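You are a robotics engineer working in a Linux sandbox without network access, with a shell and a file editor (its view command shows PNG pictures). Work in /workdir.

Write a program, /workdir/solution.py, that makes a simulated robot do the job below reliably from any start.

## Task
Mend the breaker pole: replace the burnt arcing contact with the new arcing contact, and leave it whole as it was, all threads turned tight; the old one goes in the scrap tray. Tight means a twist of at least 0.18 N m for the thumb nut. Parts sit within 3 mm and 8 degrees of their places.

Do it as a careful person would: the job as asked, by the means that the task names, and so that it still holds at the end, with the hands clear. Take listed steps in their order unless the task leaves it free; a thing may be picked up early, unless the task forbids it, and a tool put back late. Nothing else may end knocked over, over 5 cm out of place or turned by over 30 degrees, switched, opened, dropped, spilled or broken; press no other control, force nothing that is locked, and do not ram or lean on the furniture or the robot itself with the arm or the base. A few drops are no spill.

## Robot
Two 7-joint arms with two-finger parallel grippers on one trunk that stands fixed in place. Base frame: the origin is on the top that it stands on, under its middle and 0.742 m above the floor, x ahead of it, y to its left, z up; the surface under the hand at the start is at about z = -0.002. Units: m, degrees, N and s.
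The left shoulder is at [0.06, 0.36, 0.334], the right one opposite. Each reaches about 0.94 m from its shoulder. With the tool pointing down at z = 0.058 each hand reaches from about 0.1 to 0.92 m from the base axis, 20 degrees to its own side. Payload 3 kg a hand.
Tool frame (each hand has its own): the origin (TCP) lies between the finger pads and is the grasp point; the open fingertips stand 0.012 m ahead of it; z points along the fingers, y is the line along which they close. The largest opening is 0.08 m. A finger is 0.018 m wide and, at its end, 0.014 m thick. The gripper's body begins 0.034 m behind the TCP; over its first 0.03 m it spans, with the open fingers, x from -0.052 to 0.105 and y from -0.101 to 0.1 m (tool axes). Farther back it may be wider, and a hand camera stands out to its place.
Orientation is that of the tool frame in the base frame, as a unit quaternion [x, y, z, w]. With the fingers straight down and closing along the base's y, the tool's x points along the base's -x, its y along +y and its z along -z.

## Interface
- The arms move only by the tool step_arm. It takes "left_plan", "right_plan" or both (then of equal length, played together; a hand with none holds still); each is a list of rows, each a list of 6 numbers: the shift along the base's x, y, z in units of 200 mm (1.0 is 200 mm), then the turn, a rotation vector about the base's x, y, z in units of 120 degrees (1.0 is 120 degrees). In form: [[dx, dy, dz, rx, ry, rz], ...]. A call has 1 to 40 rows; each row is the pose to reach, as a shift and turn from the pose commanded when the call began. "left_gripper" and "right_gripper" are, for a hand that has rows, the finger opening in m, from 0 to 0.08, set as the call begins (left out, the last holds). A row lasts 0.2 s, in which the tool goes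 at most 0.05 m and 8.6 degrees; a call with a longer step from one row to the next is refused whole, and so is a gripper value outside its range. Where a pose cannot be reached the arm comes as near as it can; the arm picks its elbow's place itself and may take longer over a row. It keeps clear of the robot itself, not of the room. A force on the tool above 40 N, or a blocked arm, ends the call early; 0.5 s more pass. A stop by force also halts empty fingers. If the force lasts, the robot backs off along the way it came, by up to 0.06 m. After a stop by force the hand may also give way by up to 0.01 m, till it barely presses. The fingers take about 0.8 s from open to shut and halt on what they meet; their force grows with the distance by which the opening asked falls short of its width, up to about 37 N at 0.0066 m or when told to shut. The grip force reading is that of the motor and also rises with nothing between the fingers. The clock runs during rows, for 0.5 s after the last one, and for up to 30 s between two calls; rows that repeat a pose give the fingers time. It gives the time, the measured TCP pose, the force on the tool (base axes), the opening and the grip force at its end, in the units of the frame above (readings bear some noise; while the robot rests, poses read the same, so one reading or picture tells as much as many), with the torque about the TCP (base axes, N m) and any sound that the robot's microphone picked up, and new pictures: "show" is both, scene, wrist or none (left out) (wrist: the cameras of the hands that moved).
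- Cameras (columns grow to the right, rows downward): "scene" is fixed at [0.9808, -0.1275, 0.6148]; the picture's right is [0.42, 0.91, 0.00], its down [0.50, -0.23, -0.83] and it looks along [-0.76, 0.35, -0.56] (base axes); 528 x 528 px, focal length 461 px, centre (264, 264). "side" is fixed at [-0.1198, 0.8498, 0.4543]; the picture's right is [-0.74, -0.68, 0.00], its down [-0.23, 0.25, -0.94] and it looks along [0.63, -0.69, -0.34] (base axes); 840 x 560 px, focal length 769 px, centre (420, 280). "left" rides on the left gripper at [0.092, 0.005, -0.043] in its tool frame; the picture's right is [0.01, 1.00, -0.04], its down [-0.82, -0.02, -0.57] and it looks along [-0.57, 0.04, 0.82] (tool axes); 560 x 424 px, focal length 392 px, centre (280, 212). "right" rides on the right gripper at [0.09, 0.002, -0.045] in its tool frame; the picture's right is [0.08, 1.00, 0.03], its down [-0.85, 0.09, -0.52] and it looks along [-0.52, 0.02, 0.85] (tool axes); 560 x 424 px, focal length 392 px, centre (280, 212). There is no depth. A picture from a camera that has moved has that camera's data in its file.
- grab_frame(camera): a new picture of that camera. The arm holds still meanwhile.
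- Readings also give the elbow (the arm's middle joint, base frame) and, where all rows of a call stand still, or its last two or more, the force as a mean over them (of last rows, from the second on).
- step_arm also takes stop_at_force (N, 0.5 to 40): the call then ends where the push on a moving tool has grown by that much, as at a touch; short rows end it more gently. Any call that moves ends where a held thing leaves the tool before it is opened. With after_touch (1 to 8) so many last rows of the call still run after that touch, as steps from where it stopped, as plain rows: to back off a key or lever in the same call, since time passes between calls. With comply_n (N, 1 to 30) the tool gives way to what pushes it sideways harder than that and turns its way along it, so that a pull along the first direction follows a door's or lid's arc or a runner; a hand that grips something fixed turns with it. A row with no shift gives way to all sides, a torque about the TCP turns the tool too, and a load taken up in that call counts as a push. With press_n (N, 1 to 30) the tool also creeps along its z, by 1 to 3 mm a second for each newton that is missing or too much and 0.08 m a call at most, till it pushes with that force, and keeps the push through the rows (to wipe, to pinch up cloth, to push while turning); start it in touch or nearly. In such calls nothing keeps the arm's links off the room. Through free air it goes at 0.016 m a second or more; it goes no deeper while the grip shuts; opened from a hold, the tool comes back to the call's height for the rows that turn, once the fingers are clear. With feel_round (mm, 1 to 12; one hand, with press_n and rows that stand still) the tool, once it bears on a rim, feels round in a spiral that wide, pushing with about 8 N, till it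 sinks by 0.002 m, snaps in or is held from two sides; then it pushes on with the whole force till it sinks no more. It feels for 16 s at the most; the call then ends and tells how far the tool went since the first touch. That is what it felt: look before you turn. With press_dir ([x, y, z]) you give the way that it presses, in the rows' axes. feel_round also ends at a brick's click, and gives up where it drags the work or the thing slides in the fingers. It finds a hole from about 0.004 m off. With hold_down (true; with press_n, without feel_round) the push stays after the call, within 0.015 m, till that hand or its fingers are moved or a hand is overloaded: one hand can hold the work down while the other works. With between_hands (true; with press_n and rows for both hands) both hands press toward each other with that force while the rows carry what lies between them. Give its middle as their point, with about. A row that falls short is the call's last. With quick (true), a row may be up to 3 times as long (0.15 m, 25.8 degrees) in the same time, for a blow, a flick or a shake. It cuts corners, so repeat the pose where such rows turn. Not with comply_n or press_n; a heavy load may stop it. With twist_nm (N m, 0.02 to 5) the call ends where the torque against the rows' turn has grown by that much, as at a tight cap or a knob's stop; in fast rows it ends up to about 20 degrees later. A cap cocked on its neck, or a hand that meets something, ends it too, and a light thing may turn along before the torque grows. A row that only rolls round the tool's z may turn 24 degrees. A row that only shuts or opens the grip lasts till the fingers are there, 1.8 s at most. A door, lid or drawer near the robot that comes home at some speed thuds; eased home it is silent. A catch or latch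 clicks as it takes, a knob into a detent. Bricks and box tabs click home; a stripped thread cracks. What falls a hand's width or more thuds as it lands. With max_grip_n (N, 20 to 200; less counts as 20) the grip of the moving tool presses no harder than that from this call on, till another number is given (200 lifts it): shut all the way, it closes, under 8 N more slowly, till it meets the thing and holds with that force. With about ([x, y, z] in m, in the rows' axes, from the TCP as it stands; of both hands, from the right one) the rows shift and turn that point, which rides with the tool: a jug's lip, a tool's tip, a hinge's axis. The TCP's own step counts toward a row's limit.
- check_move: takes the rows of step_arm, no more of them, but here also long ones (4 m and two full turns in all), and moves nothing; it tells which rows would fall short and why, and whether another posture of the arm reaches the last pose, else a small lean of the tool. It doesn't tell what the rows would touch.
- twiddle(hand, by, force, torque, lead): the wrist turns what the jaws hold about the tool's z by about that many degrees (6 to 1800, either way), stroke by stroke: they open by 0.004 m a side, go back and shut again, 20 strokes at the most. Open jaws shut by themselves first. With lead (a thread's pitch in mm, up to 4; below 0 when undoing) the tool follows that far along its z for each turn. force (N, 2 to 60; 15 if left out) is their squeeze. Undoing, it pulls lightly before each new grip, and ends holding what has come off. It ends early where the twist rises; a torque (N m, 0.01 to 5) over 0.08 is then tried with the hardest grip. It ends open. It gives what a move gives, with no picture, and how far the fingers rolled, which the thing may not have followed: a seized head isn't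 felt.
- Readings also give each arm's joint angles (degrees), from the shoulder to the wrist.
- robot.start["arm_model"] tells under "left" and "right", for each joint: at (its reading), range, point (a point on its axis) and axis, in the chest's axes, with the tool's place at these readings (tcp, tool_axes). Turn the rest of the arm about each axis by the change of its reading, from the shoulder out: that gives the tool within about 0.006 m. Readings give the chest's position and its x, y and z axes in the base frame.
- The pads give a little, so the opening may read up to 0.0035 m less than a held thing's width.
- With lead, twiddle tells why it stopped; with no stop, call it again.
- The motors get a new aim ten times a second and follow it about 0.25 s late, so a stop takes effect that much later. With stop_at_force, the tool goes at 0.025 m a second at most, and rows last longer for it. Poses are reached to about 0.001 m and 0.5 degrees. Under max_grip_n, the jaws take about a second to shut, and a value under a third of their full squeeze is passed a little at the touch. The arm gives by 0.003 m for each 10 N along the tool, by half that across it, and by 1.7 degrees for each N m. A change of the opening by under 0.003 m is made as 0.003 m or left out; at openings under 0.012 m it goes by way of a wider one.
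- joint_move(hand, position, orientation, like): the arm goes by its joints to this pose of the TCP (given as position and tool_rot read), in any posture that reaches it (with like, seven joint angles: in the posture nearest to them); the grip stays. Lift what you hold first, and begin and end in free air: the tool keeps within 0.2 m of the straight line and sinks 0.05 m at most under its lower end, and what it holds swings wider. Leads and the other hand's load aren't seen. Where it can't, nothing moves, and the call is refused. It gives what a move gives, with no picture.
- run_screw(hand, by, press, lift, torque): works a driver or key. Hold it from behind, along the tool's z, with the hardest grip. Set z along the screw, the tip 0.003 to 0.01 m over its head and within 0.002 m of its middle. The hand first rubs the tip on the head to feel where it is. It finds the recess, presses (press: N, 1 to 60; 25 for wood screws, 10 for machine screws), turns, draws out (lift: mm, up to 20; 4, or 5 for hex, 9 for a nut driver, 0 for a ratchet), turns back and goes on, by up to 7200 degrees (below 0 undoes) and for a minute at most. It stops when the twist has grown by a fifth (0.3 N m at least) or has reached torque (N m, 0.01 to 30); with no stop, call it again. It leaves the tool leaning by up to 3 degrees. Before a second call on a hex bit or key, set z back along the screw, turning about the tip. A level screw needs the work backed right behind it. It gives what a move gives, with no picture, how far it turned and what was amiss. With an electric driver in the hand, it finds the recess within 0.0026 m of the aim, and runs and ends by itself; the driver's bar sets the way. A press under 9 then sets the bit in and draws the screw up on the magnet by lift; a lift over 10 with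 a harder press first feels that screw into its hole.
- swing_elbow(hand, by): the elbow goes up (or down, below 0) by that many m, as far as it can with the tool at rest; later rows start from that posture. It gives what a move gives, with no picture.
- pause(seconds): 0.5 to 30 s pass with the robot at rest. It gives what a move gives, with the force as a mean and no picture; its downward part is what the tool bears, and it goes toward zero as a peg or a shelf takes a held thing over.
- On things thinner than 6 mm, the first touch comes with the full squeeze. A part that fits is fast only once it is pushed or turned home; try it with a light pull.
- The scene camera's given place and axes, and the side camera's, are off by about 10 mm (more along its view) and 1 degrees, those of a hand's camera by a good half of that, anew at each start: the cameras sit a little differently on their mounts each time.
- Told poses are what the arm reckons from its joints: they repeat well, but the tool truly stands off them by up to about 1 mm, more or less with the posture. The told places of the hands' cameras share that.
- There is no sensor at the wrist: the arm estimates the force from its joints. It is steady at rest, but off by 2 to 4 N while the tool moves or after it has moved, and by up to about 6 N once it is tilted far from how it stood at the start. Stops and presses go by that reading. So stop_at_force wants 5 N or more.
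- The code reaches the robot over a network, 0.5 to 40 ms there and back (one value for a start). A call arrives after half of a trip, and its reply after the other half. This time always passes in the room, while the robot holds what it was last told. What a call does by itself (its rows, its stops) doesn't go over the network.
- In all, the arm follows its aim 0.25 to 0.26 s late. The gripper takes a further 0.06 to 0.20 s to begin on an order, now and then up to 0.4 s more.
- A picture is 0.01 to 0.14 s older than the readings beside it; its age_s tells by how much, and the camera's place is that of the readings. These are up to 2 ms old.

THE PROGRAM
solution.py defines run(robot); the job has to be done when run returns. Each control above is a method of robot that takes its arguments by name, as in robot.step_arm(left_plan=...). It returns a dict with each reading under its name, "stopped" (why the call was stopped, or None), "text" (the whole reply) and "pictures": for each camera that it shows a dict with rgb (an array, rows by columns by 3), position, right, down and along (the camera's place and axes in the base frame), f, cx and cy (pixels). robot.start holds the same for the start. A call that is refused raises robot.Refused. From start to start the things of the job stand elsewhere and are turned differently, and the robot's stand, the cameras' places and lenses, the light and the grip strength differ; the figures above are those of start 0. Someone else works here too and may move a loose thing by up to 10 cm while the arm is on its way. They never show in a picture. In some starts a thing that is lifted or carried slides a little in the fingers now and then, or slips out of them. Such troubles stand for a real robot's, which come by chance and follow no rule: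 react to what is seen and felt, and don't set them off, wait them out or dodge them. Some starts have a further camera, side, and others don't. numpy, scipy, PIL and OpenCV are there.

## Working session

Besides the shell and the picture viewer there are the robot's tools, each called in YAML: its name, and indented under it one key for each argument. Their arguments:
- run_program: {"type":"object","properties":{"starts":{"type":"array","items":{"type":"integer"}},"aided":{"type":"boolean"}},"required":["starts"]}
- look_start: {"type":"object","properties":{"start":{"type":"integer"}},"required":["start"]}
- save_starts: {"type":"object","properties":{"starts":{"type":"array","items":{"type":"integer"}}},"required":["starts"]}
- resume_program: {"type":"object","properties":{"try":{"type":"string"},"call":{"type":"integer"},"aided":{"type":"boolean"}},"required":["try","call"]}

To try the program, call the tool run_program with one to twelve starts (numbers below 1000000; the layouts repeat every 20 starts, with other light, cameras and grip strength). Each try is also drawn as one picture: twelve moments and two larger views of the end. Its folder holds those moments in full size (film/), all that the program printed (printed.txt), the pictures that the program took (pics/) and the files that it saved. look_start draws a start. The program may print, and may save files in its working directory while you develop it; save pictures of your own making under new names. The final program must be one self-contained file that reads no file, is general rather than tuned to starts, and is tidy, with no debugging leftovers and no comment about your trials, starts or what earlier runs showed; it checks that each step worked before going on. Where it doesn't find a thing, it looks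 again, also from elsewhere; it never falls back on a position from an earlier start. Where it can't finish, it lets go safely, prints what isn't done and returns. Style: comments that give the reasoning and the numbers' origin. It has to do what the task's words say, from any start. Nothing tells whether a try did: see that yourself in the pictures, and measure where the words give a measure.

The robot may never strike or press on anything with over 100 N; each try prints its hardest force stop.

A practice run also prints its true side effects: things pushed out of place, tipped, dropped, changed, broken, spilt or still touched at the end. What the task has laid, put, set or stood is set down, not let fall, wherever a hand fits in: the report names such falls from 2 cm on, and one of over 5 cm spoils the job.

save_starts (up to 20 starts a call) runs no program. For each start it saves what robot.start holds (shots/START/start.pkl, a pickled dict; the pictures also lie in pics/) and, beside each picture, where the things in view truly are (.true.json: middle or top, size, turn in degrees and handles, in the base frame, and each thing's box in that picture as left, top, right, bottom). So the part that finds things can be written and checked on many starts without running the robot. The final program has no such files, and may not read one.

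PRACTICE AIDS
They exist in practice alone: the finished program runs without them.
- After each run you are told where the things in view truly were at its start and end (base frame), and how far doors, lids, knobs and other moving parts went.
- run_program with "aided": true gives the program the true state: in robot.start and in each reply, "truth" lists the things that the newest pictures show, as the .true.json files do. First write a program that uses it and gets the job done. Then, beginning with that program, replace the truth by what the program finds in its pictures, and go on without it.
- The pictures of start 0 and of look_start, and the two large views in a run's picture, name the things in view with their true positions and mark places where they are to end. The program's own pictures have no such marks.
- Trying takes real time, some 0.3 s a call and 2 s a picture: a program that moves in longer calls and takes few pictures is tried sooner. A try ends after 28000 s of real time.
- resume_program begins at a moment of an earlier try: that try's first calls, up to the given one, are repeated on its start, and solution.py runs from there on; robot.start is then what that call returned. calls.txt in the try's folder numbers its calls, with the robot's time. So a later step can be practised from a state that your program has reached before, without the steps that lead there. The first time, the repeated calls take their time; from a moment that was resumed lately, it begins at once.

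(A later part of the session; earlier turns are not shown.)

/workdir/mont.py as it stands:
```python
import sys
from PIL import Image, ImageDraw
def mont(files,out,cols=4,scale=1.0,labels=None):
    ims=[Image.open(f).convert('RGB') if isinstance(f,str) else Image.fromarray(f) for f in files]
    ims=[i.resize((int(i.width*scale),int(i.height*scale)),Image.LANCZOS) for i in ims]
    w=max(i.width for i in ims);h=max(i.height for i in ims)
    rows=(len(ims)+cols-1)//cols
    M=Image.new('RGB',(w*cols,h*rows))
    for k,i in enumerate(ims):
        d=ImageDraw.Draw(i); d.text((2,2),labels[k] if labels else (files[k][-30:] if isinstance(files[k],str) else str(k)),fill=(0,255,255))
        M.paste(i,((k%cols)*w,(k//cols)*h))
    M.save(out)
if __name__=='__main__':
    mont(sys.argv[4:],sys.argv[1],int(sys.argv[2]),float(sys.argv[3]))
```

View /workdir/v/a.png

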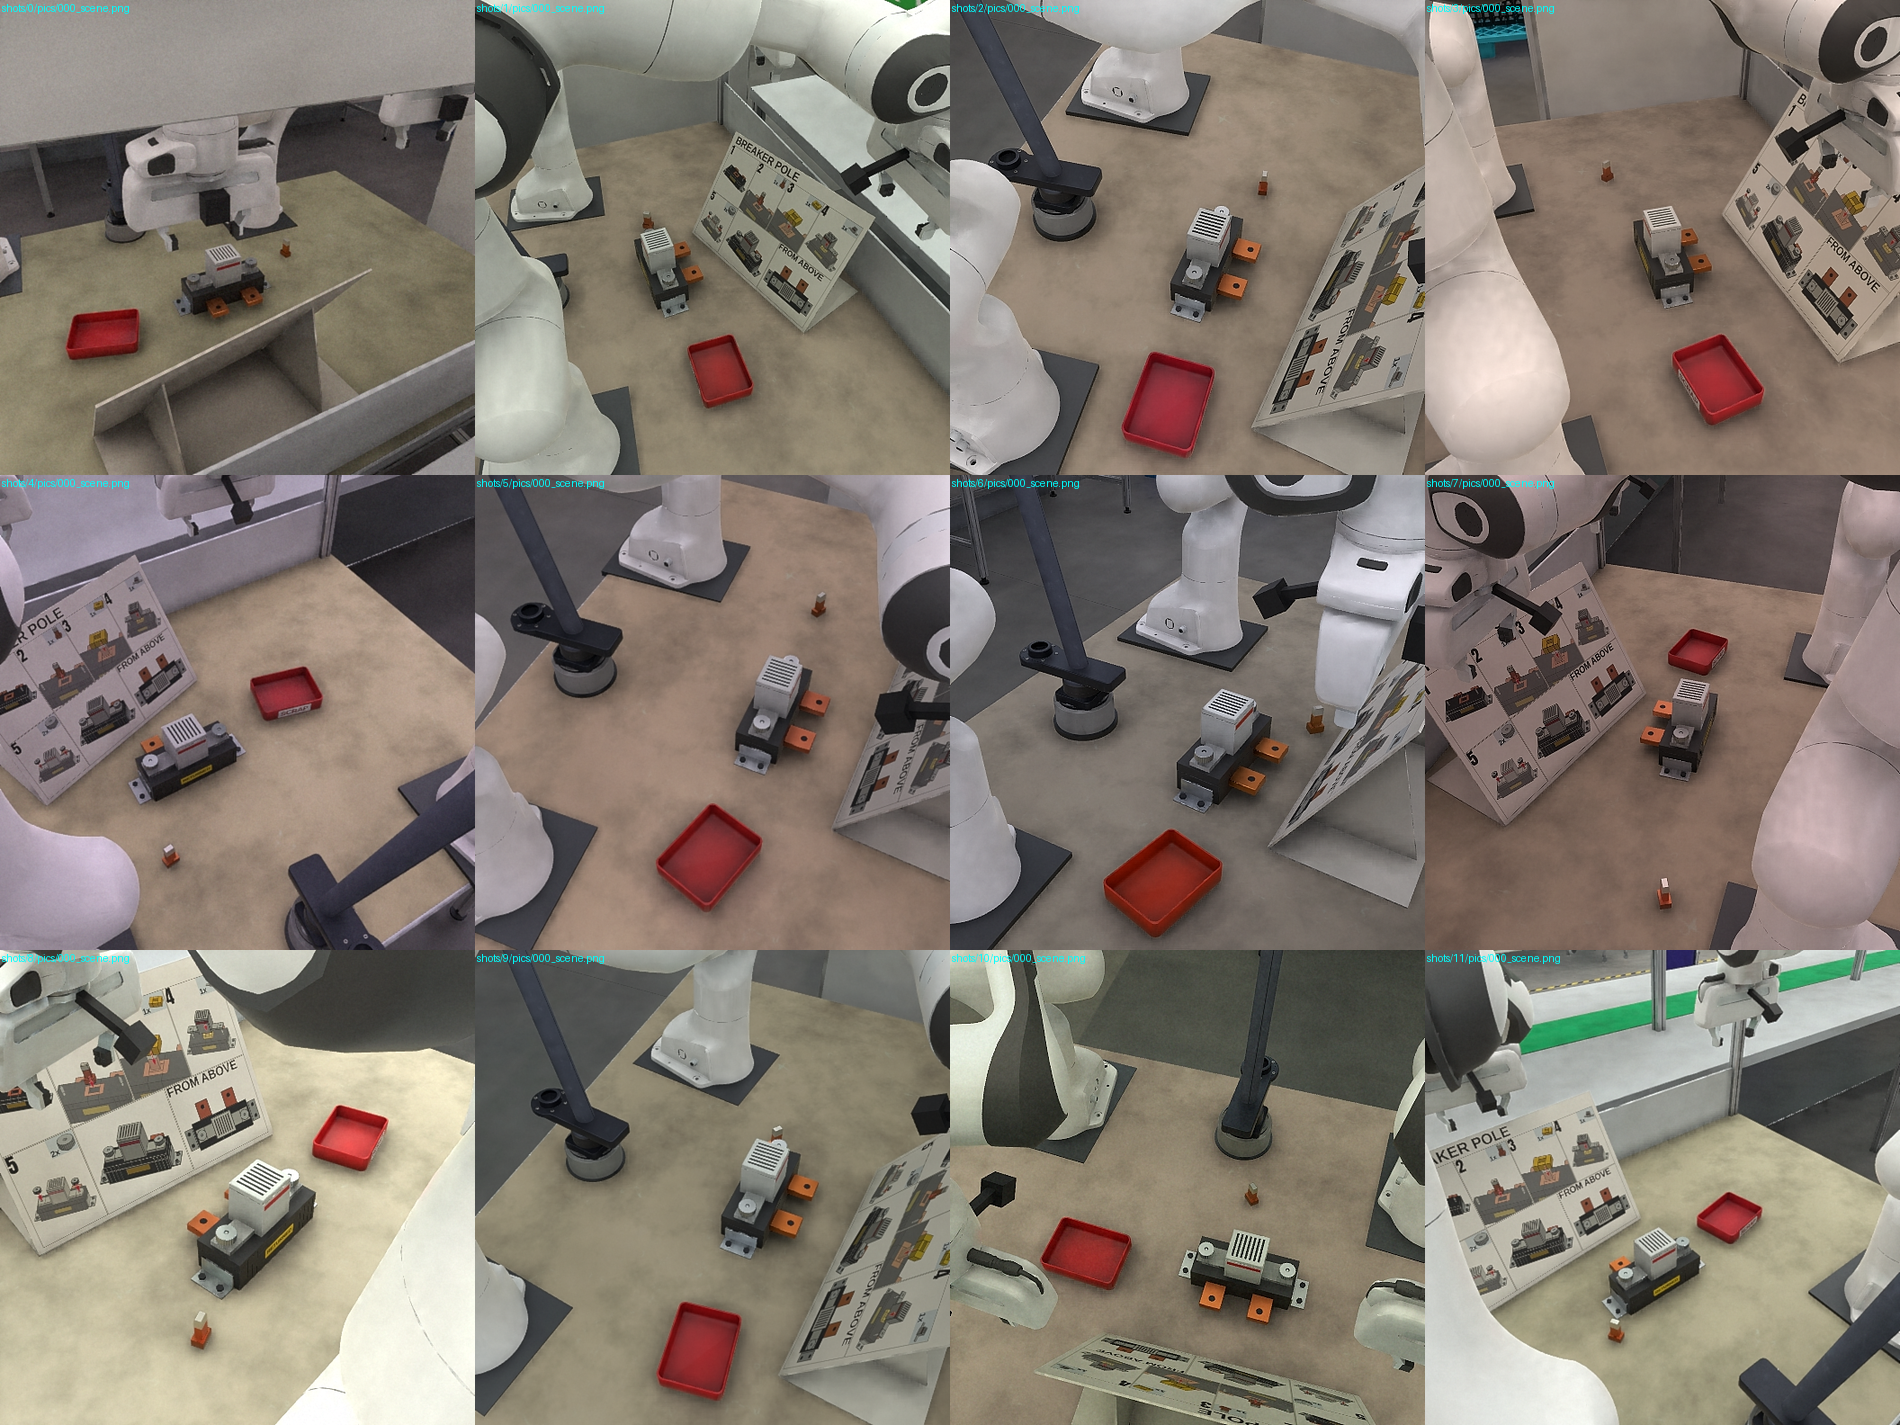

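View /workdir/v/b.png

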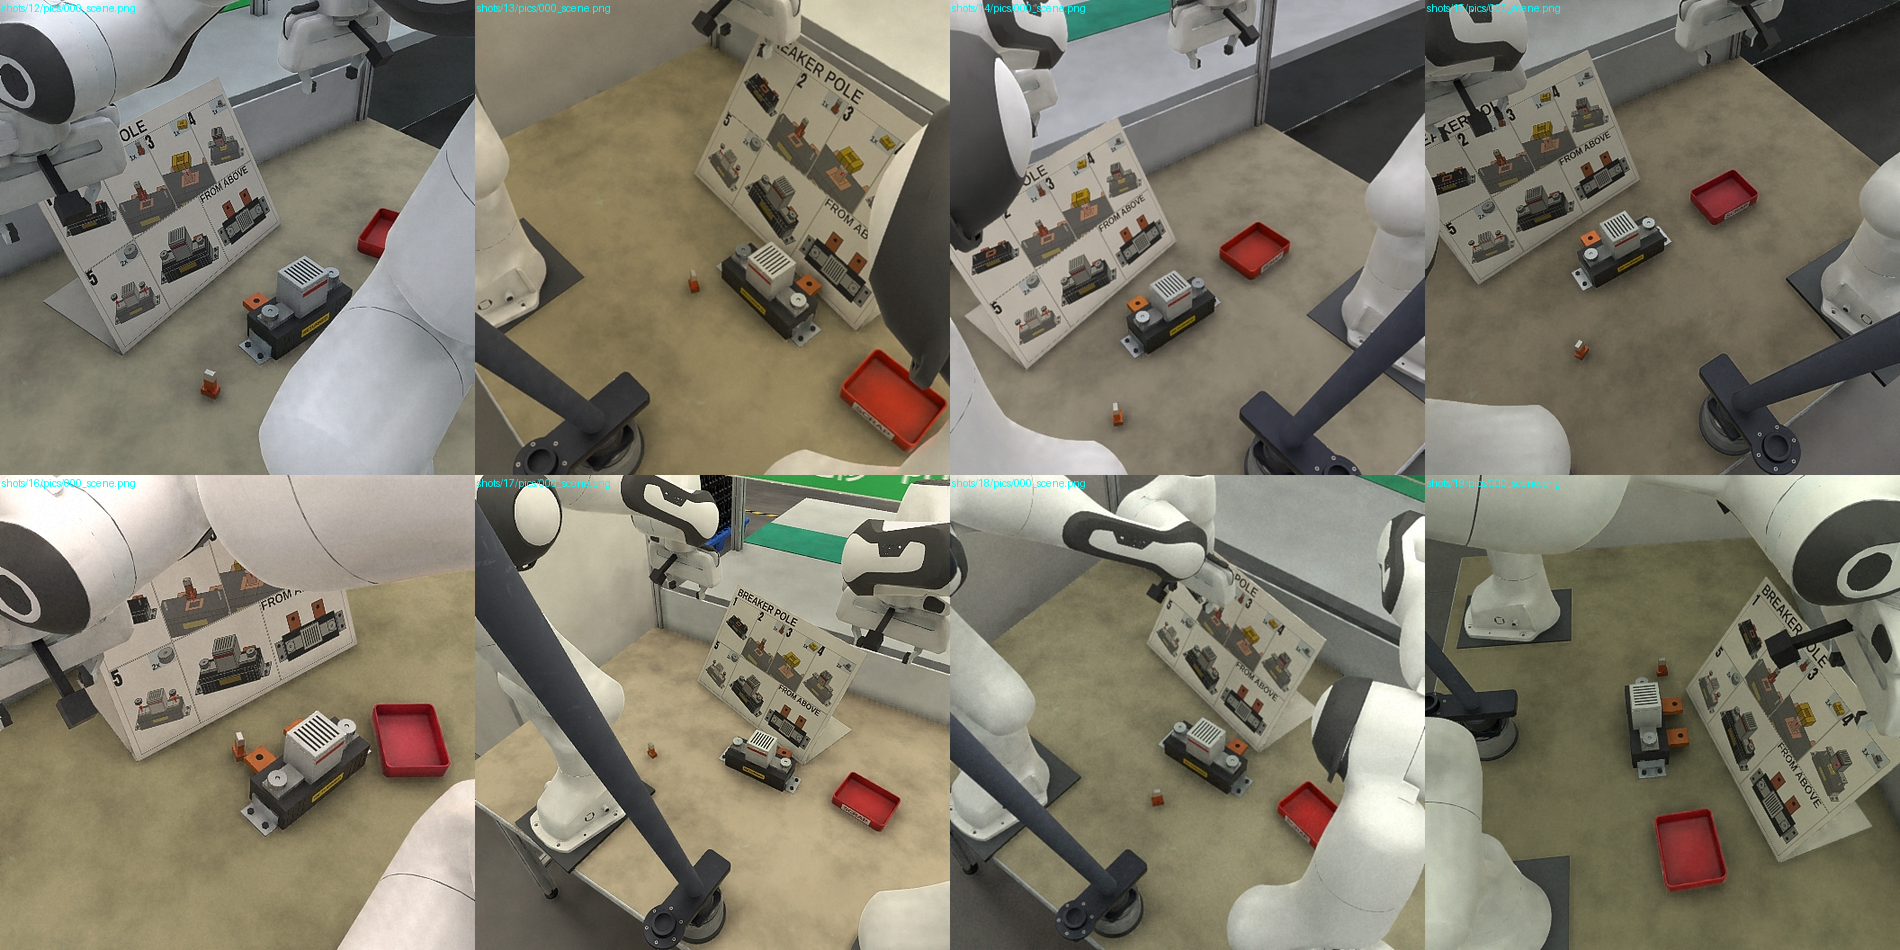

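```bash
cd /workdir; python3 -c "
import pickle,json,glob
for s in range(20):
    t=json.load(open(f'shots/{s}/pics/000_scene.true.json'))['things']
    print(s)
    for x in t:
        if x['name']!='pole scrap': print('   ',x['name'],x.get('centre',x.get('top')),x['size'],x['yaw'],x.get('tilt'),x.get('foot_top_z'))
"
```

```text
0
    arcing contact [0.266, 0.347, 0.022] [0.024, 0.016, 0.048] 10.0 0 [-0.002, 0.045]
    arc hood [0.341, 0.145, 0.079] [0.159, 0.054, 0.064] -88.0 0 [0.047, 0.111]
    thumb nut [0.339, 0.212, 0.062] [0.027, 0.027, 0.016] -88.0 0 [0.054, 0.07]
    thumb nut [0.344, 0.077, 0.062] [0.027, 0.027, 0.016] -88.0 0 [0.054, 0.07]
    leaflet [0.625, 0.045, 0.124] [0.401, 0.184, 0.253] -80.0 0 [-0.002, 0.251]
    scrap tray [0.372, -0.115, 0.013] [0.127, 0.094, 0.03] -105.0 0 [-0.002, 0.028]
1
    arcing contact [0.267, 0.182, 0.023] [0.026, 0.017, 0.052] -28.0 0 [-0.003, 0.049]
    arc hood [0.27, -0.001, 0.086] [0.173, 0.058, 0.069] -83.0 0 [0.051, 0.12]
    thumb nut [0.261, 0.072, 0.069] [0.029, 0.029, 0.017] 65.0 0 [0.06, 0.078]
    thumb nut [0.278, -0.074, 0.067] [0.029, 0.029, 0.017] -83.0 0 [0.059, 0.076]
    leaflet [0.537, -0.021, 0.123] [0.399, 0.183, 0.252] -67.0 0 [-0.003, 0.249]
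2
    arcing contact [0.327, 0.151, 0.013] [0.023, 0.015, 0.046] 95.0 0 [-0.01, 0.036]
    arc hood [0.269, -0.043, 0.069] [0.154, 0.052, 0.062] -96.0 0 [0.038, 0.1]
    thumb nut [0.276, 0.023, 0.053] [0.026, 0.026, 0.015] -5.0 0 [0.045, 0.061]
    thumb nut [0.263, -0.108, 0.054] [0.026, 0.026, 0.015] -124.0 0 [0.046, 0.061]
    leaflet [0.537, -0.103, 0.13] [0.442, 0.203, 0.279] -102.0 0 [-0.01, 0.269]
3
    arcing contact [0.334, 0.329, 0.016] [0.024, 0.016, 0.048] -150.0 0 [-0.008, 0.04]
    arc hood [0.358, 0.011, 0.073] [0.158, 0.053, 0.063] -94.0 0 [0.042, 0.105]
    thumb nut [0.362, 0.078, 0.057] [0.027, 0.027, 0.016] -94.0 0 [0.049, 0.065]
    thumb nut [0.354, -0.056, 0.057] [0.027, 0.027, 0.016] -94.0 0 [0.049, 0.065]
    leaflet [0.626, -0.086, 0.122] [0.411, 0.188, 0.259] -88.0 0 [-0.008, 0.252]
    scrap tray [0.348, -0.266, 0.008] [0.122, 0.093, 0.031] -83.0 0 [-0.008, 0.023]
4
    arcing contact [0.209, 0.163, 0.015] [0.024, 0.016, 0.049] -78.0 0 [-0.009, 0.04]
    arc hood [0.37, 0.065, 0.074] [0.162, 0.055, 0.065] -85.0 0 [0.042, 0.107]
    thumb nut [0.364, 0.133, 0.059] [0.027, 0.027, 0.016] -176.0 0 [0.051, 0.067]
    thumb nut [0.376, -0.004, 0.057] [0.027, 0.027, 0.016] -85.0 0 [0.049, 0.065]
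    leaflet [0.569, 0.179, 0.118] [0.401, 0.184, 0.253] -66.0 0 [-0.009, 0.244]
    scrap tray [0.442, -0.185, 0.007] [0.128, 0.099, 0.032] -98.0 0 [-0.009, 0.023]
5
    arcing contact [0.344, 0.299, 0.02] [0.024, 0.016, 0.048] 63.0 0 [-0.004, 0.044]
    arc hood [0.337, 0.021, 0.078] [0.16, 0.054, 0.064] -93.0 0 [0.046, 0.11]
    thumb nut [0.341, 0.089, 0.062] [0.027, 0.027, 0.016] -15.0 0 [0.054, 0.07]
    thumb nut [0.334, -0.047, 0.061] [0.027, 0.027, 0.016] 67.0 0 [0.053, 0.069]
    leaflet [0.588, 0.045, 0.123] [0.403, 0.185, 0.255] -96.0 0 [-0.004, 0.251]
    scrap tray [0.327, -0.252, 0.012] [0.124, 0.096, 0.031] -109.0 0 [-0.004, 0.027]
6
    arcing contact [0.359, 0.158, 0.016] [0.025, 0.017, 0.05] -137.0 0 [-0.009, 0.041]
    arc hood [0.261, 0.009, 0.076] [0.166, 0.056, 0.066] -94.0 0 [0.043, 0.109]
    thumb nut [0.265, 0.079, 0.059] [0.028, 0.028, 0.017] 45.0 0 [0.051, 0.067]
    thumb nut [0.256, -0.062, 0.059] [0.028, 0.028, 0.017] 104.0 0 [0.051, 0.068]
    leaflet [0.493, 0.076, 0.124] [0.419, 0.192, 0.264] -93.0 0 [-0.009, 0.256]
    scrap tray [0.293, -0.25, 0.007] [0.128, 0.096, 0.031] -105.0 0 [-0.009, 0.022]
7
    arcing contact [0.236, 0.318, 0.017] [0.024, 0.016, 0.048] 118.0 0 [-0.007, 0.041]
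    arc hood [0.298, -0.019, 0.074] [0.159, 0.054, 0.064] -88.0 0 [0.043, 0.106]
    thumb nut [0.296, 0.048, 0.058] [0.027, 0.027, 0.016] -88.0 0 [0.05, 0.066]
    thumb nut [0.301, -0.087, 0.058] [0.027, 0.027, 0.016] -135.0 0 [0.05, 0.066]
    leaflet [0.554, 0.059, 0.12] [0.403, 0.185, 0.254] -104.0 0 [-0.007, 0.247]
    scrap tray [0.353, -0.281, 0.008] [0.121, 0.096, 0.03] -100.0 0 [-0.007, 0.023]
8
    arcing contact [0.331, 0.168, 0.023] [0.025, 0.017, 0.05] 102.0 0 [-0.002, 0.048]
    arc hood [0.363, -0.014, 0.084] [0.168, 0.057, 0.067] -95.0 0 [0.051, 0.118]
    thumb nut [0.369, 0.057, 0.066] [0.028, 0.028, 0.017] -95.0 0 [0.058, 0.075]
    thumb nut [0.357, -0.085, 0.067] [0.028, 0.028, 0.017] 114.0 0 [0.059, 0.075]
    leaflet [0.631, -0.055, 0.137] [0.439, 0.201, 0.277] -107.0 0 [-0.002, 0.275]
    scrap tray [0.352, -0.288, 0.013] [0.123, 0.095, 0.03] -83.0 0 [-0.002, 0.028]
9
    arcing contact [0.273, 0.198, 0.024] [0.026, 0.017, 0.051] 60.0 0 [-0.002, 0.049]
    arc hood [0.311, 0.066, 0.085] [0.17, 0.057, 0.068] -84.0 0 [0.051, 0.119]
    thumb nut [0.303, 0.138, 0.067] [0.029, 0.029, 0.017] -84.0 0 [0.059, 0.076]
    thumb nut [0.319, -0.005, 0.067] [0.029, 0.029, 0.017] -84.0 0 [0.059, 0.076]
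    leaflet [0.568, 0.024, 0.136] [0.437, 0.2, 0.276] -88.0 0 [-0.002, 0.274]
10
    arcing contact [0.133, 0.054, 0.021] [0.023, 0.015, 0.045] 46.0 0 [-0.002, 0.043]
    arc hood [0.285, 0.085, 0.075] [0.151, 0.051, 0.06] -87.0 0 [0.045, 0.106]
    thumb nut [0.282, 0.149, 0.061] [0.025, 0.025, 0.015] 9.0 0 [0.053, 0.068]
    thumb nut [0.288, 0.021, 0.06] [0.025, 0.025, 0.015] -32.0 0 [0.053, 0.068]
    leaflet [0.517, 0.11, 0.122] [0.392, 0.18, 0.248] -85.0 0 [-0.002, 0.246]
    scrap tray [0.333, -0.171, 0.013] [0.127, 0.093, 0.03] -89.0 0 [-0.002, 0.028]
11
    arcing contact [0.297, 0.087, 0.017] [0.024, 0.016, 0.048] -149.0 0 [-0.007, 0.041]
    arc hood [0.357, -0.043, 0.075] [0.159, 0.054, 0.064] -89.0 0 [0.043, 0.106]
    thumb nut [0.356, 0.024, 0.059] [0.027, 0.027, 0.016] 75.0 0 [0.051, 0.067]
    thumb nut [0.358, -0.111, 0.059] [0.027, 0.027, 0.016] 103.0 0 [0.051, 0.067]
    leaflet [0.603, 0.095, 0.129] [0.43, 0.197, 0.272] -83.0 0 [-0.007, 0.265]
    scrap tray [0.403, -0.287, 0.008] [0.129, 0.1, 0.03] -78.0 0 [-0.007, 0.023]
12
    arcing contact [0.34, 0.353, 0.02] [0.023, 0.015, 0.046] -152.0 0 [-0.003, 0.043]
    arc hood [0.372, 0.161, 0.076] [0.154, 0.052, 0.062] -86.0 0 [0.045, 0.107]
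    thumb nut [0.367, 0.227, 0.06] [0.026, 0.026, 0.015] -86.0 0 [0.052, 0.067]
    thumb nut [0.377, 0.096, 0.061] [0.026, 0.026, 0.015] -59.0 0 [0.053, 0.068]
    scrap tray [0.429, -0.113, 0.012] [0.12, 0.097, 0.03] -67.0 0 [-0.003, 0.027]
    leaflet [0.627, 0.249, 0.13] [0.422, 0.193, 0.266] -73.0 0 [-0.003, 0.263]
13
    arcing contact [0.279, 0.113, 0.021] [0.023, 0.015, 0.045] 60.0 0 [-0.002, 0.044]
    arc hood [0.353, 0.013, 0.076] [0.151, 0.051, 0.06] -94.0 0 [0.045, 0.106]
    thumb nut [0.358, 0.076, 0.061] [0.025, 0.025, 0.015] -13.0 0 [0.053, 0.068]
    thumb nut [0.348, -0.051, 0.061] [0.025, 0.025, 0.015] 98.0 0 [0.053, 0.069]
    leaflet [0.537, 0.074, 0.139] [0.447, 0.205, 0.282] -97.0 0 [-0.002, 0.281]
    scrap tray [0.345, -0.242, 0.014] [0.127, 0.095, 0.032] -90.0 0 [-0.002, 0.03]
14
    arcing contact [0.23, 0.137, 0.019] [0.022, 0.015, 0.045] -32.0 0 [-0.003, 0.041]
    arc hood [0.321, -0.059, 0.073] [0.15, 0.05, 0.06] -94.0 0 [0.043, 0.103]
    thumb nut [0.325, 0.005, 0.057] [0.025, 0.025, 0.015] -94.0 0 [0.05, 0.065]
    thumb nut [0.317, -0.122, 0.057] [0.025, 0.025, 0.015] -94.0 0 [0.05, 0.065]
    leaflet [0.54, 0.012, 0.128] [0.415, 0.19, 0.262] -81.0 0 [-0.003, 0.259]
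    scrap tray [0.337, -0.306, 0.012] [0.129, 0.098, 0.031] -89.0 0 [-0.003, 0.028]
15
    arcing contact [0.243, 0.155, 0.014] [0.023, 0.015, 0.046] -62.0 0 [-0.01, 0.037]
    arc hood [0.383, -0.013, 0.07] [0.155, 0.052, 0.062] -89.0 0 [0.039, 0.101]
    thumb nut [0.382, 0.053, 0.053] [0.026, 0.026, 0.015] -89.0 0 [0.046, 0.061]
    thumb nut [0.384, -0.079, 0.055] [0.026, 0.026, 0.015] 89.0 0 [0.047, 0.062]
    leaflet [0.608, 0.067, 0.124] [0.422, 0.193, 0.267] -81.0 0 [-0.01, 0.257]
    scrap tray [0.389, -0.28, 0.006] [0.126, 0.093, 0.031] -90.0 0 [-0.01, 0.021]
16
    arcing contact [0.467, 0.236, 0.015] [0.024, 0.016, 0.048] 161.0 0 [-0.009, 0.039]
    arc hood [0.37, 0.181, 0.074] [0.161, 0.054, 0.064] -85.0 0 [0.041, 0.106]
    thumb nut [0.364, 0.249, 0.058] [0.027, 0.027, 0.016] -53.0 0 [0.05, 0.066]
    thumb nut [0.376, 0.113, 0.057] [0.027, 0.027, 0.016] 157.0 0 [0.049, 0.065]
    leaflet [0.64, 0.146, 0.13] [0.44, 0.202, 0.278] -91.0 0 [-0.009, 0.269]
    scrap tray [0.33, 0.016, 0.006] [0.121, 0.095, 0.031] -35.0 0 [-0.009, 0.022]
17
    arcing contact [0.238, 0.348, 0.013] [0.023, 0.015, 0.046] -102.0 0 [-0.01, 0.036]
    arc hood [0.37, 0.1, 0.069] [0.153, 0.052, 0.061] -84.0 0 [0.038, 0.1]
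    thumb nut [0.363, 0.165, 0.053] [0.026, 0.026, 0.015] 157.0 0 [0.046, 0.061]
    thumb nut [0.376, 0.035, 0.054] [0.026, 0.026, 0.015] 38.0 0 [0.046, 0.062]
    leaflet [0.594, 0.21, 0.13] [0.443, 0.203, 0.28] -103.0 0 [-0.01, 0.27]
    scrap tray [0.432, -0.154, 0.005] [0.126, 0.098, 0.03] -93.0 0 [-0.01, 0.02]
18
    arcing contact [0.223, 0.096, 0.017] [0.024, 0.016, 0.049] -35.0 0 [-0.007, 0.042]
    arc hood [0.365, 0.085, 0.076] [0.163, 0.055, 0.065] -87.0 0 [0.044, 0.109]
    thumb nut [0.36, 0.154, 0.061] [0.027, 0.027, 0.016] -114.0 0 [0.053, 0.069]
    thumb nut [0.369, 0.016, 0.059] [0.027, 0.027, 0.016] 115.0 0 [0.051, 0.067]
    leaflet [0.595, 0.202, 0.126] [0.422, 0.193, 0.266] -101.0 0 [-0.007, 0.259]
19
    arcing contact [0.357, 0.135, 0.021] [0.024, 0.016, 0.047] -176.0 0 [-0.003, 0.045]
    arc hood [0.309, -0.016, 0.078] [0.158, 0.053, 0.063] -89.0 0 [0.047, 0.11]
    thumb nut [0.308, 0.051, 0.063] [0.027, 0.027, 0.016] -131.0 0 [0.055, 0.071]
    thumb nut [0.31, -0.084, 0.061] [0.027, 0.027, 0.016] -89.0 0 [0.053, 0.069]
    leaflet [0.543, -0.091, 0.125] [0.406, 0.186, 0.256] -75.0 0 [-0.003, 0.254]
    scrap tray [0.358, -0.277, 0.012] [0.124, 0.1, 0.03] -86.0 0 [-0.003, 0.027]
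```

```bash
cd /workdir
cat > base.py <<'E'
import numpy as np, pickle
from scipy.spatial.transform import Rotation as Rot
DOWN=Rot.from_quat([0,1,0,0])
def down(yaw=0,pitch=0):
    return Rot.from_euler('z',yaw,degrees=True)*Rot.from_euler('y',pitch,degrees=True)*DOWN
class Arm:
    def __init__(s,robot,hand,st):
        s.r=robot;s.h=hand;s.st=st
        s.p=np.array(robot.start[hand+'_position']);s.R=Rot.from_quat(robot.start[hand+'_tool_rot'])
    def get(s,k): return np.array(s.st['last'][s.h+'_'+k])
    def sync(s):
        s.p=s.get('position');s.R=Rot.from_quat(s.get('tool_rot'))
    def move(s,p=None,R=None,grip=None,step=0.04,ang=8,hold=0,**kw):
        p=s.p if p is None else np.array(p,float);R=s.R if R is None else R
        d=p-s.p;rv=(R*s.R.inv()).as_rotvec(degrees=True)
        n=max(1,int(np.ceil(max(np.linalg.norm(d)/step,np.linalg.norm(rv)/ang))))
        rows=[list(np.r_[d/0.2,rv/120]*(i+1)/n) for i in range(n)]
        rows+= [rows[-1]]*hold
        kw[s.h+'_plan']=[[float(x) for x in r] for r in rows]
        if grip is not None: kw[s.h+'_gripper']=float(grip)
        r=s.r.step_arm(**kw);s.st['last']=r
        s.p=p;s.R=R
        if r['stopped']: print('STOPPED',r['stopped']);s.sync()
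        s.rep('move')
        return r
    def rep(s,t):
        print(t,s.h,'t',s.st['last']['clock'],'cmd',s.p.round(4),'at',s.get('position'),'eul',(Rot.from_quat(s.get('tool_rot'))*DOWN.inv()).as_euler('ZYX',degrees=True).round(1),'F',s.get('ft_force'),'T',s.get('wrist_torque'),'open',s.get('opening'),s.get('grip_force'),'q',s.get('joint angles'))
    def pic(s,name,cam=None):
        r=s.r.grab_frame(camera=cam or s.h)
        d=dict(r['pictures'][cam or s.h]);d['truth']=r.get('truth');d['tcp']=s.get('position');d['quat']=s.get('tool_rot')
        pickle.dump(d,open(name+'.pkl','wb'))
        return r
def thing(r,name):
    return [t for t in r['truth'] if t['name']==name]
E
cat base.py - > solution.py <<'E'
def run(robot):
    st={'last':robot.start}
    print(robot.start['truth'])
    print([a for a in dir(robot)])
    L=Arm(robot,'left',st);R=Arm(robot,'right',st)
    hood=thing(robot.start,'arc hood')[0];c=np.array(hood['centre'])
    R.move([0.45,-0.4,0.35])
    L.move([0.35,0.1,0.36])
    L.move([0.38,0.03,0.26],down(0,-25)); r=L.pic('leaf'); print(r['text'],list(r))
    L.move(c+[0,0,0.2],down(0,30));L.pic('a')
    L.move(c+[0,0,0.1],down(0,0));L.pic('b')
    L.move(c+[0,0,0.06],down(0,0));L.pic('c')
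    L.move(c+[0,0.06,0.06],down(-80,0));L.pic('d')
    L.move(c+[0,0.06,0.06],down(0,0))
    L.move(c+[0,-0.06,0.06],down(80,0));L.pic('e')
    k=np.array(thing(robot.start,'arcing contact')[0]['centre'])
    L.move(k+[0,0,0.13],down(0,0));L.pic('f')
    L.move(k+[0,0,0.05],down(0,0));L.pic('g')
    L.move(k+[0,0,0.05],down(60,0));L.pic('h')
E
```

```text
(no output)
```

run_program:
  starts: [0]
  aided: true

```text
start 0: the program ran to its end; ended at 25 s after 21 calls; force stops 1, the hardest at 169 N; side effects: none; picture: runs/002_start0/film.png
truly, at the start (base frame, m): arcing contact middle [0.266, 0.347, 0.022], turned 10.0 degrees; arc hood middle [0.341, 0.145, 0.079], turned -88.0 degrees; thumb nut middle [0.339, 0.212, 0.062], turned -88.0 degrees; thumb nut middle [0.344, 0.077, 0.062], turned -88.0 degrees; pole scrap top [0.372, -0.115, 0.002], turned -105.0 degrees; leaflet middle [0.625, 0.045, 0.124], turned -80.0 degrees; scrap tray middle [0.372, -0.115, 0.013], turned -105.0 degrees
truly, at the end (base frame, m): arcing contact middle [0.266, 0.347, 0.022], turned 10.0 degrees; arc hood middle [0.341, 0.145, 0.079], turned -88.0 degrees; thumb nut middle [0.339, 0.212, 0.062], turned -92.0 degrees; thumb nut middle [0.344, 0.077, 0.062], turned -88.0 degrees; pole scrap top [0.372, -0.115, 0.002], turned -105.0 degrees; leaflet middle [0.625, 0.045, 0.124], turned -80.0 degrees; scrap tray middle [0.372, -0.115, 0.013], turned -105.0 degrees
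right t 3.7 cmd [ 0.45 -0.4   0.35] at [ 0.45   -0.399   0.3501] eul [0. 0. 0.] F [0.7 0.6 1.5] T [-0.19  0.08  0.01] open 0.0802 0.1 q [ 13.3 -29.7 -17.2 144.1  -9.3  64.7   2.2]
move left t 6.4 cmd [0.35 0.1  0.36] at [0.35   0.0997 0.3606] eul [0.  0.  0.1] F [-0.3 -0.2 -0.2] T [-0.03 -0.15 -0.04] open 0.0802 0.0 q [  4.6 -35.   32.6 142.7  19.3  69.   25.2]
move left t 7.7 cmd [0.38 0.03 0.26] at [0.3795 0.0296 0.2602] eul [  0.1 -25.    0.1] F [-1.6 -2.9 -1.3] T [ 0.5  -0.02  0.31] open 0.0802 0.1 q [ -8.5 -28.5  61.5 152.6  11.1  26.6  44.2]
taken ['stopped', 'text', 'taken', 'truth', 'pictures']
move left t 9.6 cmd [0.341 0.145 0.279] at [0.3407 0.1448 0.2795] eul [ 0.1 30.  -0.2] F [0.8 2.7 0.5] T [-0.28 -0.22  0.32] open 0.0802 0.0 q [ -1.3 -16.1  29.7 140.   20.7  82.7  17.6]
move left t 11.0 cmd [0.341 0.145 0.179] at [0.341  0.1449 0.1792] eul [ 0.2 -0.1  0.1] F [-0.2  2.6  0.1] T [-0.3  -0.02  0.07] open 0.0802 0.1 q [  2.5 -21.4  39.6 162.9  23.   36.1  21.4]
move left t 11.8 cmd [0.341 0.145 0.139] at [0.3414 0.1449 0.1395] eul [ 0.2 -0.2  0.1] F [ 1.7  0.7 -0.9] T [-0.01  0.23  0.28] open 0.0802 0.0 q [ -1.1 -12.4  43.1 164.   18.9  26.3  24.5]
move left t 14.5 cmd [0.341 0.205 0.139] at [0.3411 0.2047 0.1391] eul [-80.2  -0.2  -0.1] F [-1.2  0.8 -0.5] T [-0.13 -0.28 -0.05] open 0.0802 0.1 q [ 10.4 -15.9  22.6 170.   14.7  25.3 -61.3]
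move left t 17.2 cmd [0.341 0.205 0.139] at [0.3408 0.2049 0.1391] eul [ 0.3 -0.2 -0. ] F [ 0.2  1.4 -1.1] T [-0.22  0.06  0.15] open 0.0802 0.1 q [ -1.4 -17.7  37.2 169.6  24.1  26.5  13. ]
move left t 20.1 cmd [0.341 0.085 0.139] at [0.3413 0.085  0.1395] eul [80.2  0.   0. ] F [ 0.2  3.3 -0.3] T [-0.37 -0.03  0.09] open 0.0802 0.0 q [-23.9 -10.4  72.4 156.8  21.4  28.1 109.3]
move left t 22.2 cmd [0.266 0.347 0.152] at [0.2948 0.2461 0.1473] eul [30.7 -0.1 -0. ] F [-0.4  1.3  0.3] T [-0.14  0.    0.06] open 0.0802 0.0 q [-28.4 -74.9  79.9 173.9  78.3  75.9   8.6]
STOPPED stopped in row 2 (left hand): the force on the tool passed its limit at 169 N (the readings are from after the stop); the commanded pose is now the measured one
move left t 23.6 cmd [0.2957 0.2453 0.0826] at [0.2957 0.2453 0.0826] eul [30.9  0.1 -0.1] F [-1.5  0.7  1.8] T [ 0.08 -0.19 -0.02] open 0.0798 0.2 q [-33.6 -80.3  99.5 172.2  98.2  79.1   5.2]
move left t 24.5 cmd [0.266 0.347 0.072] at [0.2904 0.2638 0.0802] eul [36.3  0.2  0.1] F [ 0.9  1.  -0.2] T [-0.04  0.02  0.19] open 0.0802 0.2 q [-37.  -61.2  96.1 173.8  92.5  60.9   6.4]
```

```bash
cd /workdir; ls runs/* runs/002_start0/pics; cat runs/002_start0/calls.txt | cut -c1-200; python3 mont.py v/a.png 3 1.15 runs/002_start0/pics/0{0[1-9],[1-9]?}_left.png
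```

```text
runs/002_start0:
a.pkl
b.pkl
c.pkl
calls.txt
d.pkl
e.pkl
f.pkl
film
film.png
g.pkl
h.pkl
leaf.pkl
pics
printed.txt
solution.py

runs/002_start0/pics:
000_left.json
000_left.png
000_right.json
000_right.png
000_scene.json
000_scene.png
000_side.json
000_side.png
005_left.json
005_left.png
007_left.json
007_left.png
009_left.json
009_left.png
012_left.json
012_left.png
014_left.json
014_left.png
018_left.json
018_left.png
020_left.json
020_left.png
023_left.json
023_left.png
025_left.json
025_left.png
1 3.7 s step_arm
2 6.4 s step_arm
3 7.7 s step_arm
4 7.7 s grab_frame
5 9.6 s step_arm
6 9.6 s grab_frame
7 11.0 s step_arm
8 11.0 s grab_frame
9 11.8 s step_arm
10 11.8 s grab_frame
11 14.5 s step_arm
12 14.5 s grab_frame
13 17.2 s step_arm
14 20.1 s step_arm
15 20.1 s grab_frame
16 22.2 s step_arm
17 22.2 s grab_frame
18 23.6 s step_arm
19 23.6 s grab_frame
20 24.5 s step_arm
21 24.5 s grab_frame
```

View /workdir/v/a.png

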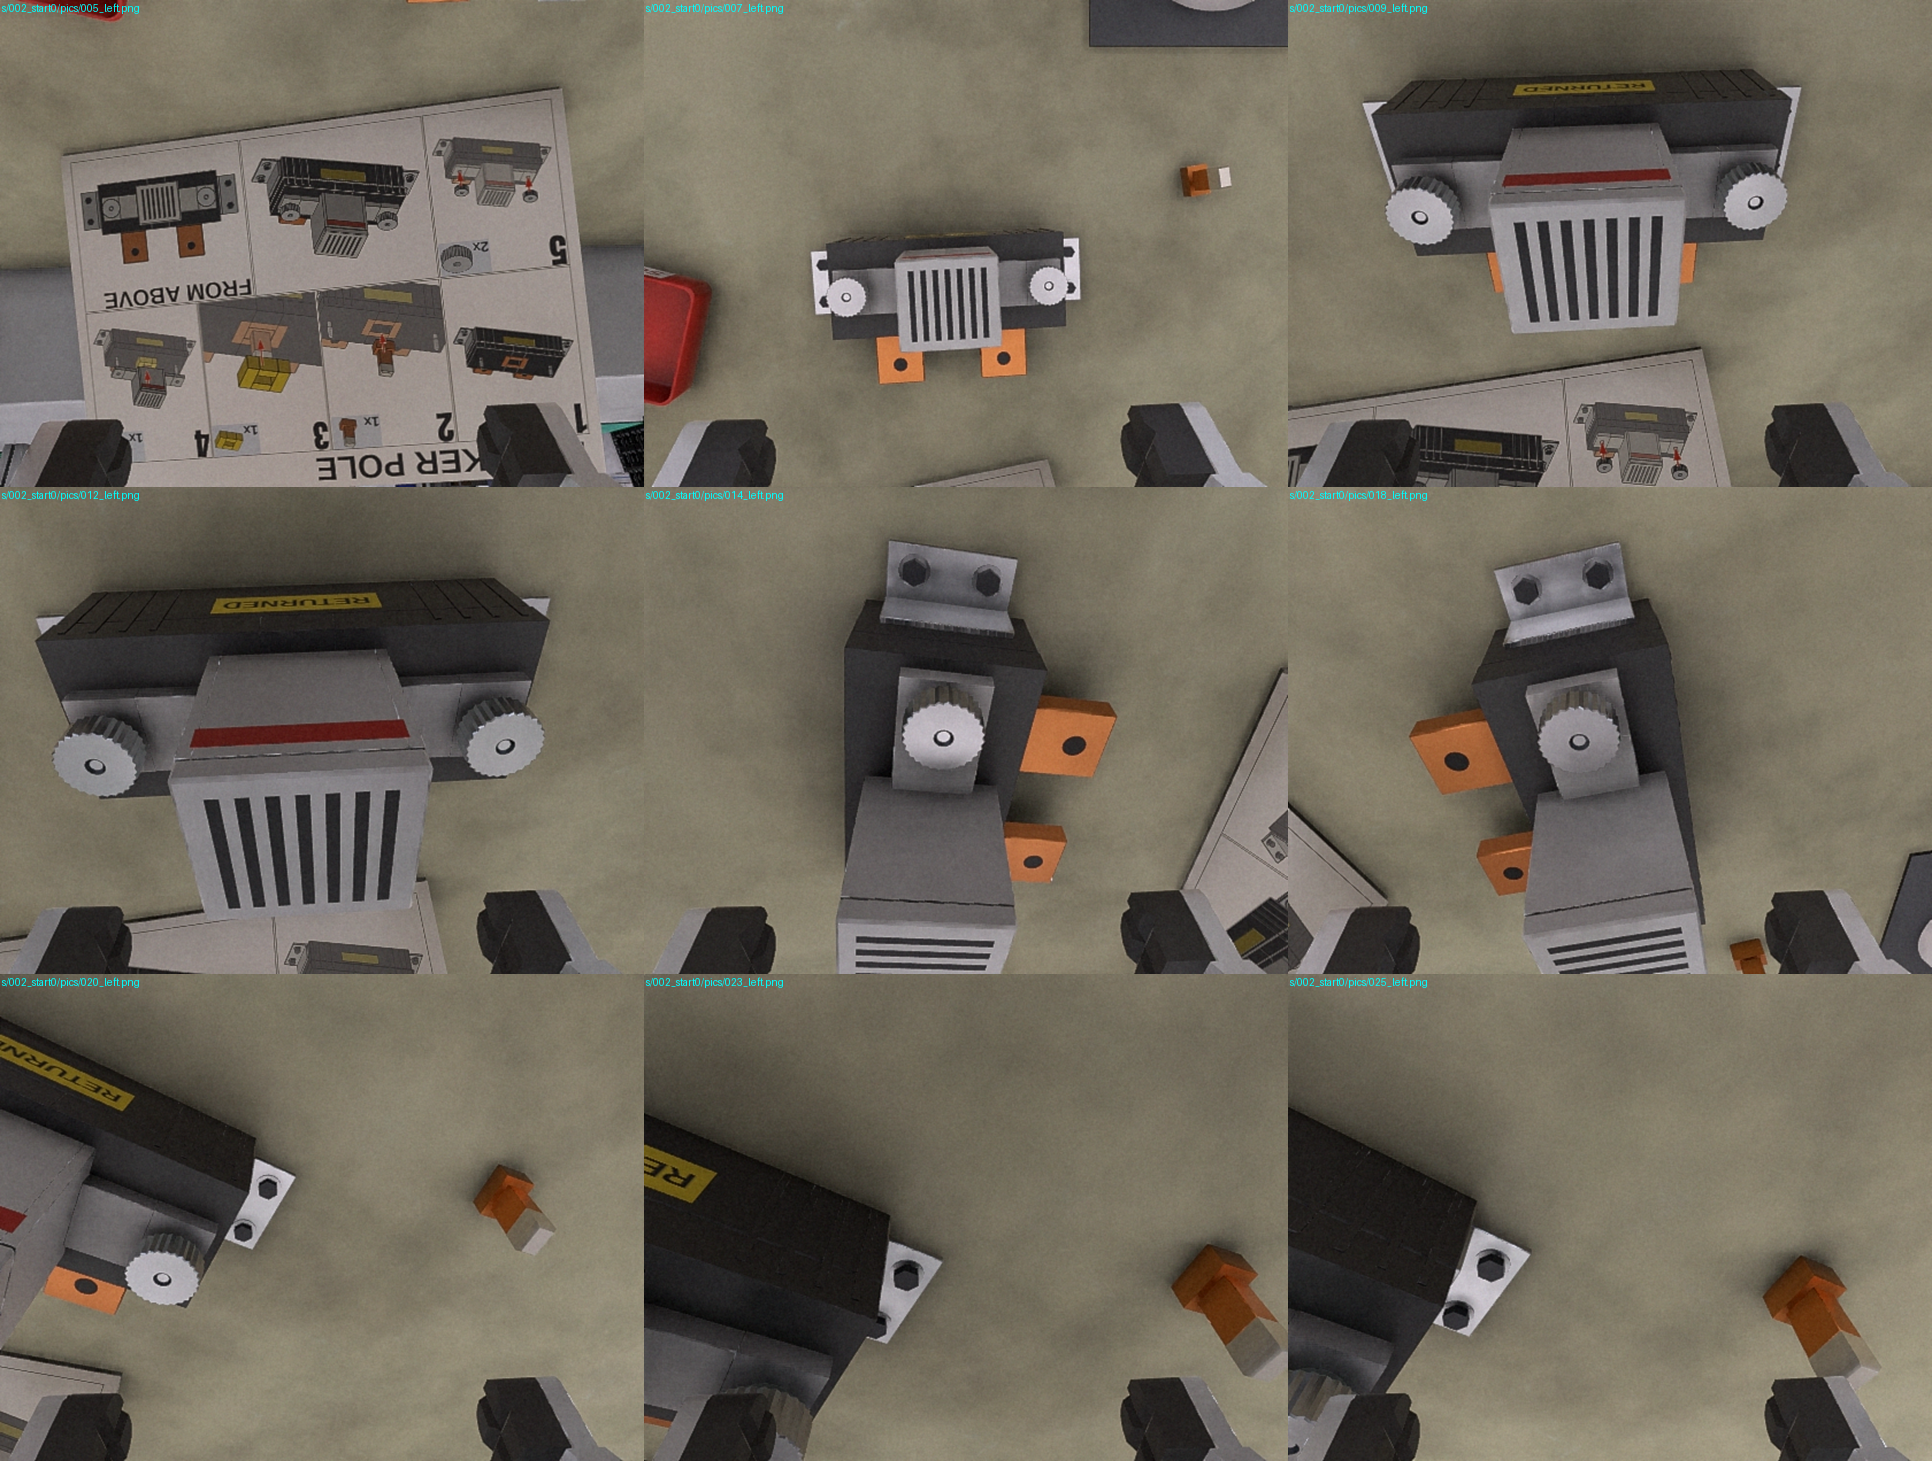

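```bash
cd /workdir; cat base.py - > solution.py <<'E'
def nuts(A):
    r=A.r.grab_frame(camera=A.h)
    print('   ',[(t['name'],t['centre'],t['yaw'],t['tilt']) for t in r['truth'] if t['name'] in('thumb nut','arc hood')])
def run(robot):
    st={'last':robot.start}
    L=Arm(robot,'left',st);R=Arm(robot,'right',st)
    n=np.array(thing(robot.start,'thumb nut')[1]['centre'])
    R.move([0.4,0.0,0.33],down(45))
    R.move(n+[0,0,0.12],down(92),grip=0.04)
    print(robot.check_move(right_plan=[[0,0,-0.5,0,0,0]]))
    print(robot.check_move(right_plan=[[-0.5,-1.8,0,0,0,0]]))
    print(robot.check_move(right_plan=[[0,0,0,0,0,-0.7],[0,0,0,0,0,-1.4]]))
    R.move(n+[0,0,0.04]); R.pic('a')
    r=R.move(n+[0,0,0.008],stop_at_force=8,step=0.005); R.pic('b'); R.pic('s','side'); R.pic('s2','scene')
    print(r['text'],list(r), r.get('truth'))
    for a in (10,20,25,30,34,38,42):
        r=R.move(R=down(92+a),ang=2,stop_at_force=6,twist_nm=0.3)
        if r['stopped']: break
    R.pic('s','side')
    R.move(n+[0,0,0.008],down(92))
    for a in (10,20,25,30,34,38,42):
        r=R.move(R=down(92-a),ang=2,stop_at_force=6,twist_nm=0.3)
        if r['stopped']: break
    R.move(n+[0,0,0.008],down(92-20))
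    R.move(n+[0,0,0.1],down(92-20))
    r=robot.twiddle(hand='right',by=-40,force=15);print(r['text']); st['last']=r; R.rep('tw')
    r=robot.twiddle(hand='right',by=-400,force=15);print(r['text']); st['last']=r; R.rep('tw')
E
```

```text
(no output)
```

run_program:
  starts: [0]
  aided: true

```text
start 0: the program ran to its end; ended at 32 s after 30 calls; force stops 0; side effects: none; picture: runs/003_start0/film.png
truly, at the start (base frame, m): arcing contact middle [0.266, 0.347, 0.022], turned 10.0 degrees; arc hood middle [0.341, 0.145, 0.079], turned -88.0 degrees; thumb nut middle [0.339, 0.212, 0.062], turned -88.0 degrees; thumb nut middle [0.344, 0.077, 0.062], turned -88.0 degrees; pole scrap top [0.372, -0.115, 0.002], turned -105.0 degrees; leaflet middle [0.625, 0.045, 0.124], turned -80.0 degrees; scrap tray middle [0.372, -0.115, 0.013], turned -105.0 degrees
truly, at the end (base frame, m): arcing contact middle [0.266, 0.347, 0.022], turned 10.0 degrees; arc hood middle [0.341, 0.145, 0.079], turned -88.0 degrees; thumb nut middle [0.339, 0.212, 0.062], turned -88.0 degrees; thumb nut middle [0.344, 0.077, 0.062], turned -88.0 degrees; pole scrap top [0.372, -0.115, 0.002], turned -105.0 degrees; scrap tray middle [0.372, -0.115, 0.013], turned -105.0 degrees; leaflet middle [0.625, 0.045, 0.124], turned -80.0 degrees
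  23.    6.8 133.1  -6.2  24.    4.6]
move right t 25.5 cmd [0.344 0.077 0.07 ] at [0.3446 0.0773 0.0697] eul [72.2 -0.2  0. ] F [ 1.1 -0.6  1.4] T [0.13 0.08 0.1 ] open 0.0399 0.0 q [ 46.1  23.5   9.7 132.4  -9.2  24.6  -8.7]
move right t 26.6 cmd [0.344 0.077 0.162] at [0.3439 0.0766 0.1618] eul [72.   0.1 -0.1] F [2.2 1.2 2. ] T [-0.12  0.14  0.03] open 0.0399 0.0 q [ 43.6  10.9  13.3 133.   -4.2  36.6 -12. ]
clock: 30.1
left_position: [0.4777, 0.4765, 0.3605]
left_tool_rot: [0.0, 1.0, 0.0, 0.0]
left_ft_force: [0.1, 0.0, -0.7]
left_mean force: [0.18, 0.0, -0.68]
left_wrist_torque: [0.07, 0.0, 0.09]
left_opening: 0.0802
left_grip_force: 0.0
left_joint angles: [-15.8, -21.0, 0.2, 136.5, 0.1, 64.5, -15.6]
left_elbow: [0.0249, 0.35, 0.6589]
right_position: [0.3439, 0.0766, 0.1615]
right_tool_rot: [-0.588, 0.809, -0.001, -0.001]
right_ft_force: [2.1, 1.2, 1.9]
right_mean force: [2.16, 1.21, 1.91]
right_wrist_torque: [-0.12, 0.14, 0.04]
right_opening: 0.0
right_grip_force: 0.2
right_joint angles: [43.6, 10.9, 13.2, 133.0, -4.2, 36.6, -12.0]
right_elbow: [0.1481, -0.2511, 0.629]
chest position: [0.0002, -0.0001, 0.334]
chest axes: [[1.0, 0.0, 0.0], [0.0, 1.0, 0.0], [0.0, 0.0, 1.0]]
fingers rolled: 0.0
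strokes: 0
stopped: the jaws are shut, and hold nothing
tw right t 30.1 cmd [0.344 0.077 0.162] at [0.3439 0.0766 0.1615] eul [72.   0.2 -0. ] F [2.1 1.2 1.9] T [-0.12  0.14  0.04] open 0.0 0.2 q [ 43.6  10.9  13.2 133.   -4.2  36.6 -12. ]
clock: 32.1
left_position: [0.4777, 0.4765, 0.3605]
left_tool_rot: [0.0, 1.0, 0.0, 0.0]
left_ft_force: [0.1, 0.0, -0.7]
left_mean force: [0.17, -0.01, -0.68]
left_wrist_torque: [0.07, 0.0, 0.08]
left_opening: 0.0802
left_grip_force: 0.0
left_joint angles: [-15.8, -21.0, 0.2, 136.5, 0.1, 64.5, -15.6]
left_elbow: [0.0249, 0.35, 0.6589]
right_position: [0.3439, 0.0766, 0.1615]
right_tool_rot: [-0.588, 0.809, -0.001, -0.001]
right_ft_force: [2.1, 1.2, 1.9]
right_mean force: [2.14, 1.21, 1.89]
right_wrist_torque: [-0.12, 0.14, 0.04]
right_opening: 0.0
right_grip_force: 0.1
right_joint angles: [43.6, 10.9, 13.2, 133.0, -4.2, 36.6, -12.0]
right_elbow: [0.1481, -0.2511, 0.629]
chest position: [0.0002, -0.0001, 0.334]
chest axes: [[1.0, 0.0, 0.0], [0.0, 1.0, 0.0], [0.0, 0.0, 1.0]]
fingers rolled: 0.0
strokes: 0
stopped: the jaws are shut, and hold nothing
tw right t 32.1 cmd [0.344 0.077 0.162] at [0.3439 0.0766 0.1615] eul [72.   0.2 -0. ] F [2.1 1.2 1.9] T [-0.12  0.14  0.04] open 0.0 0.1 q [ 43.6  10.9  13.2 133.   -4.2  36.6 -12. ]
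```

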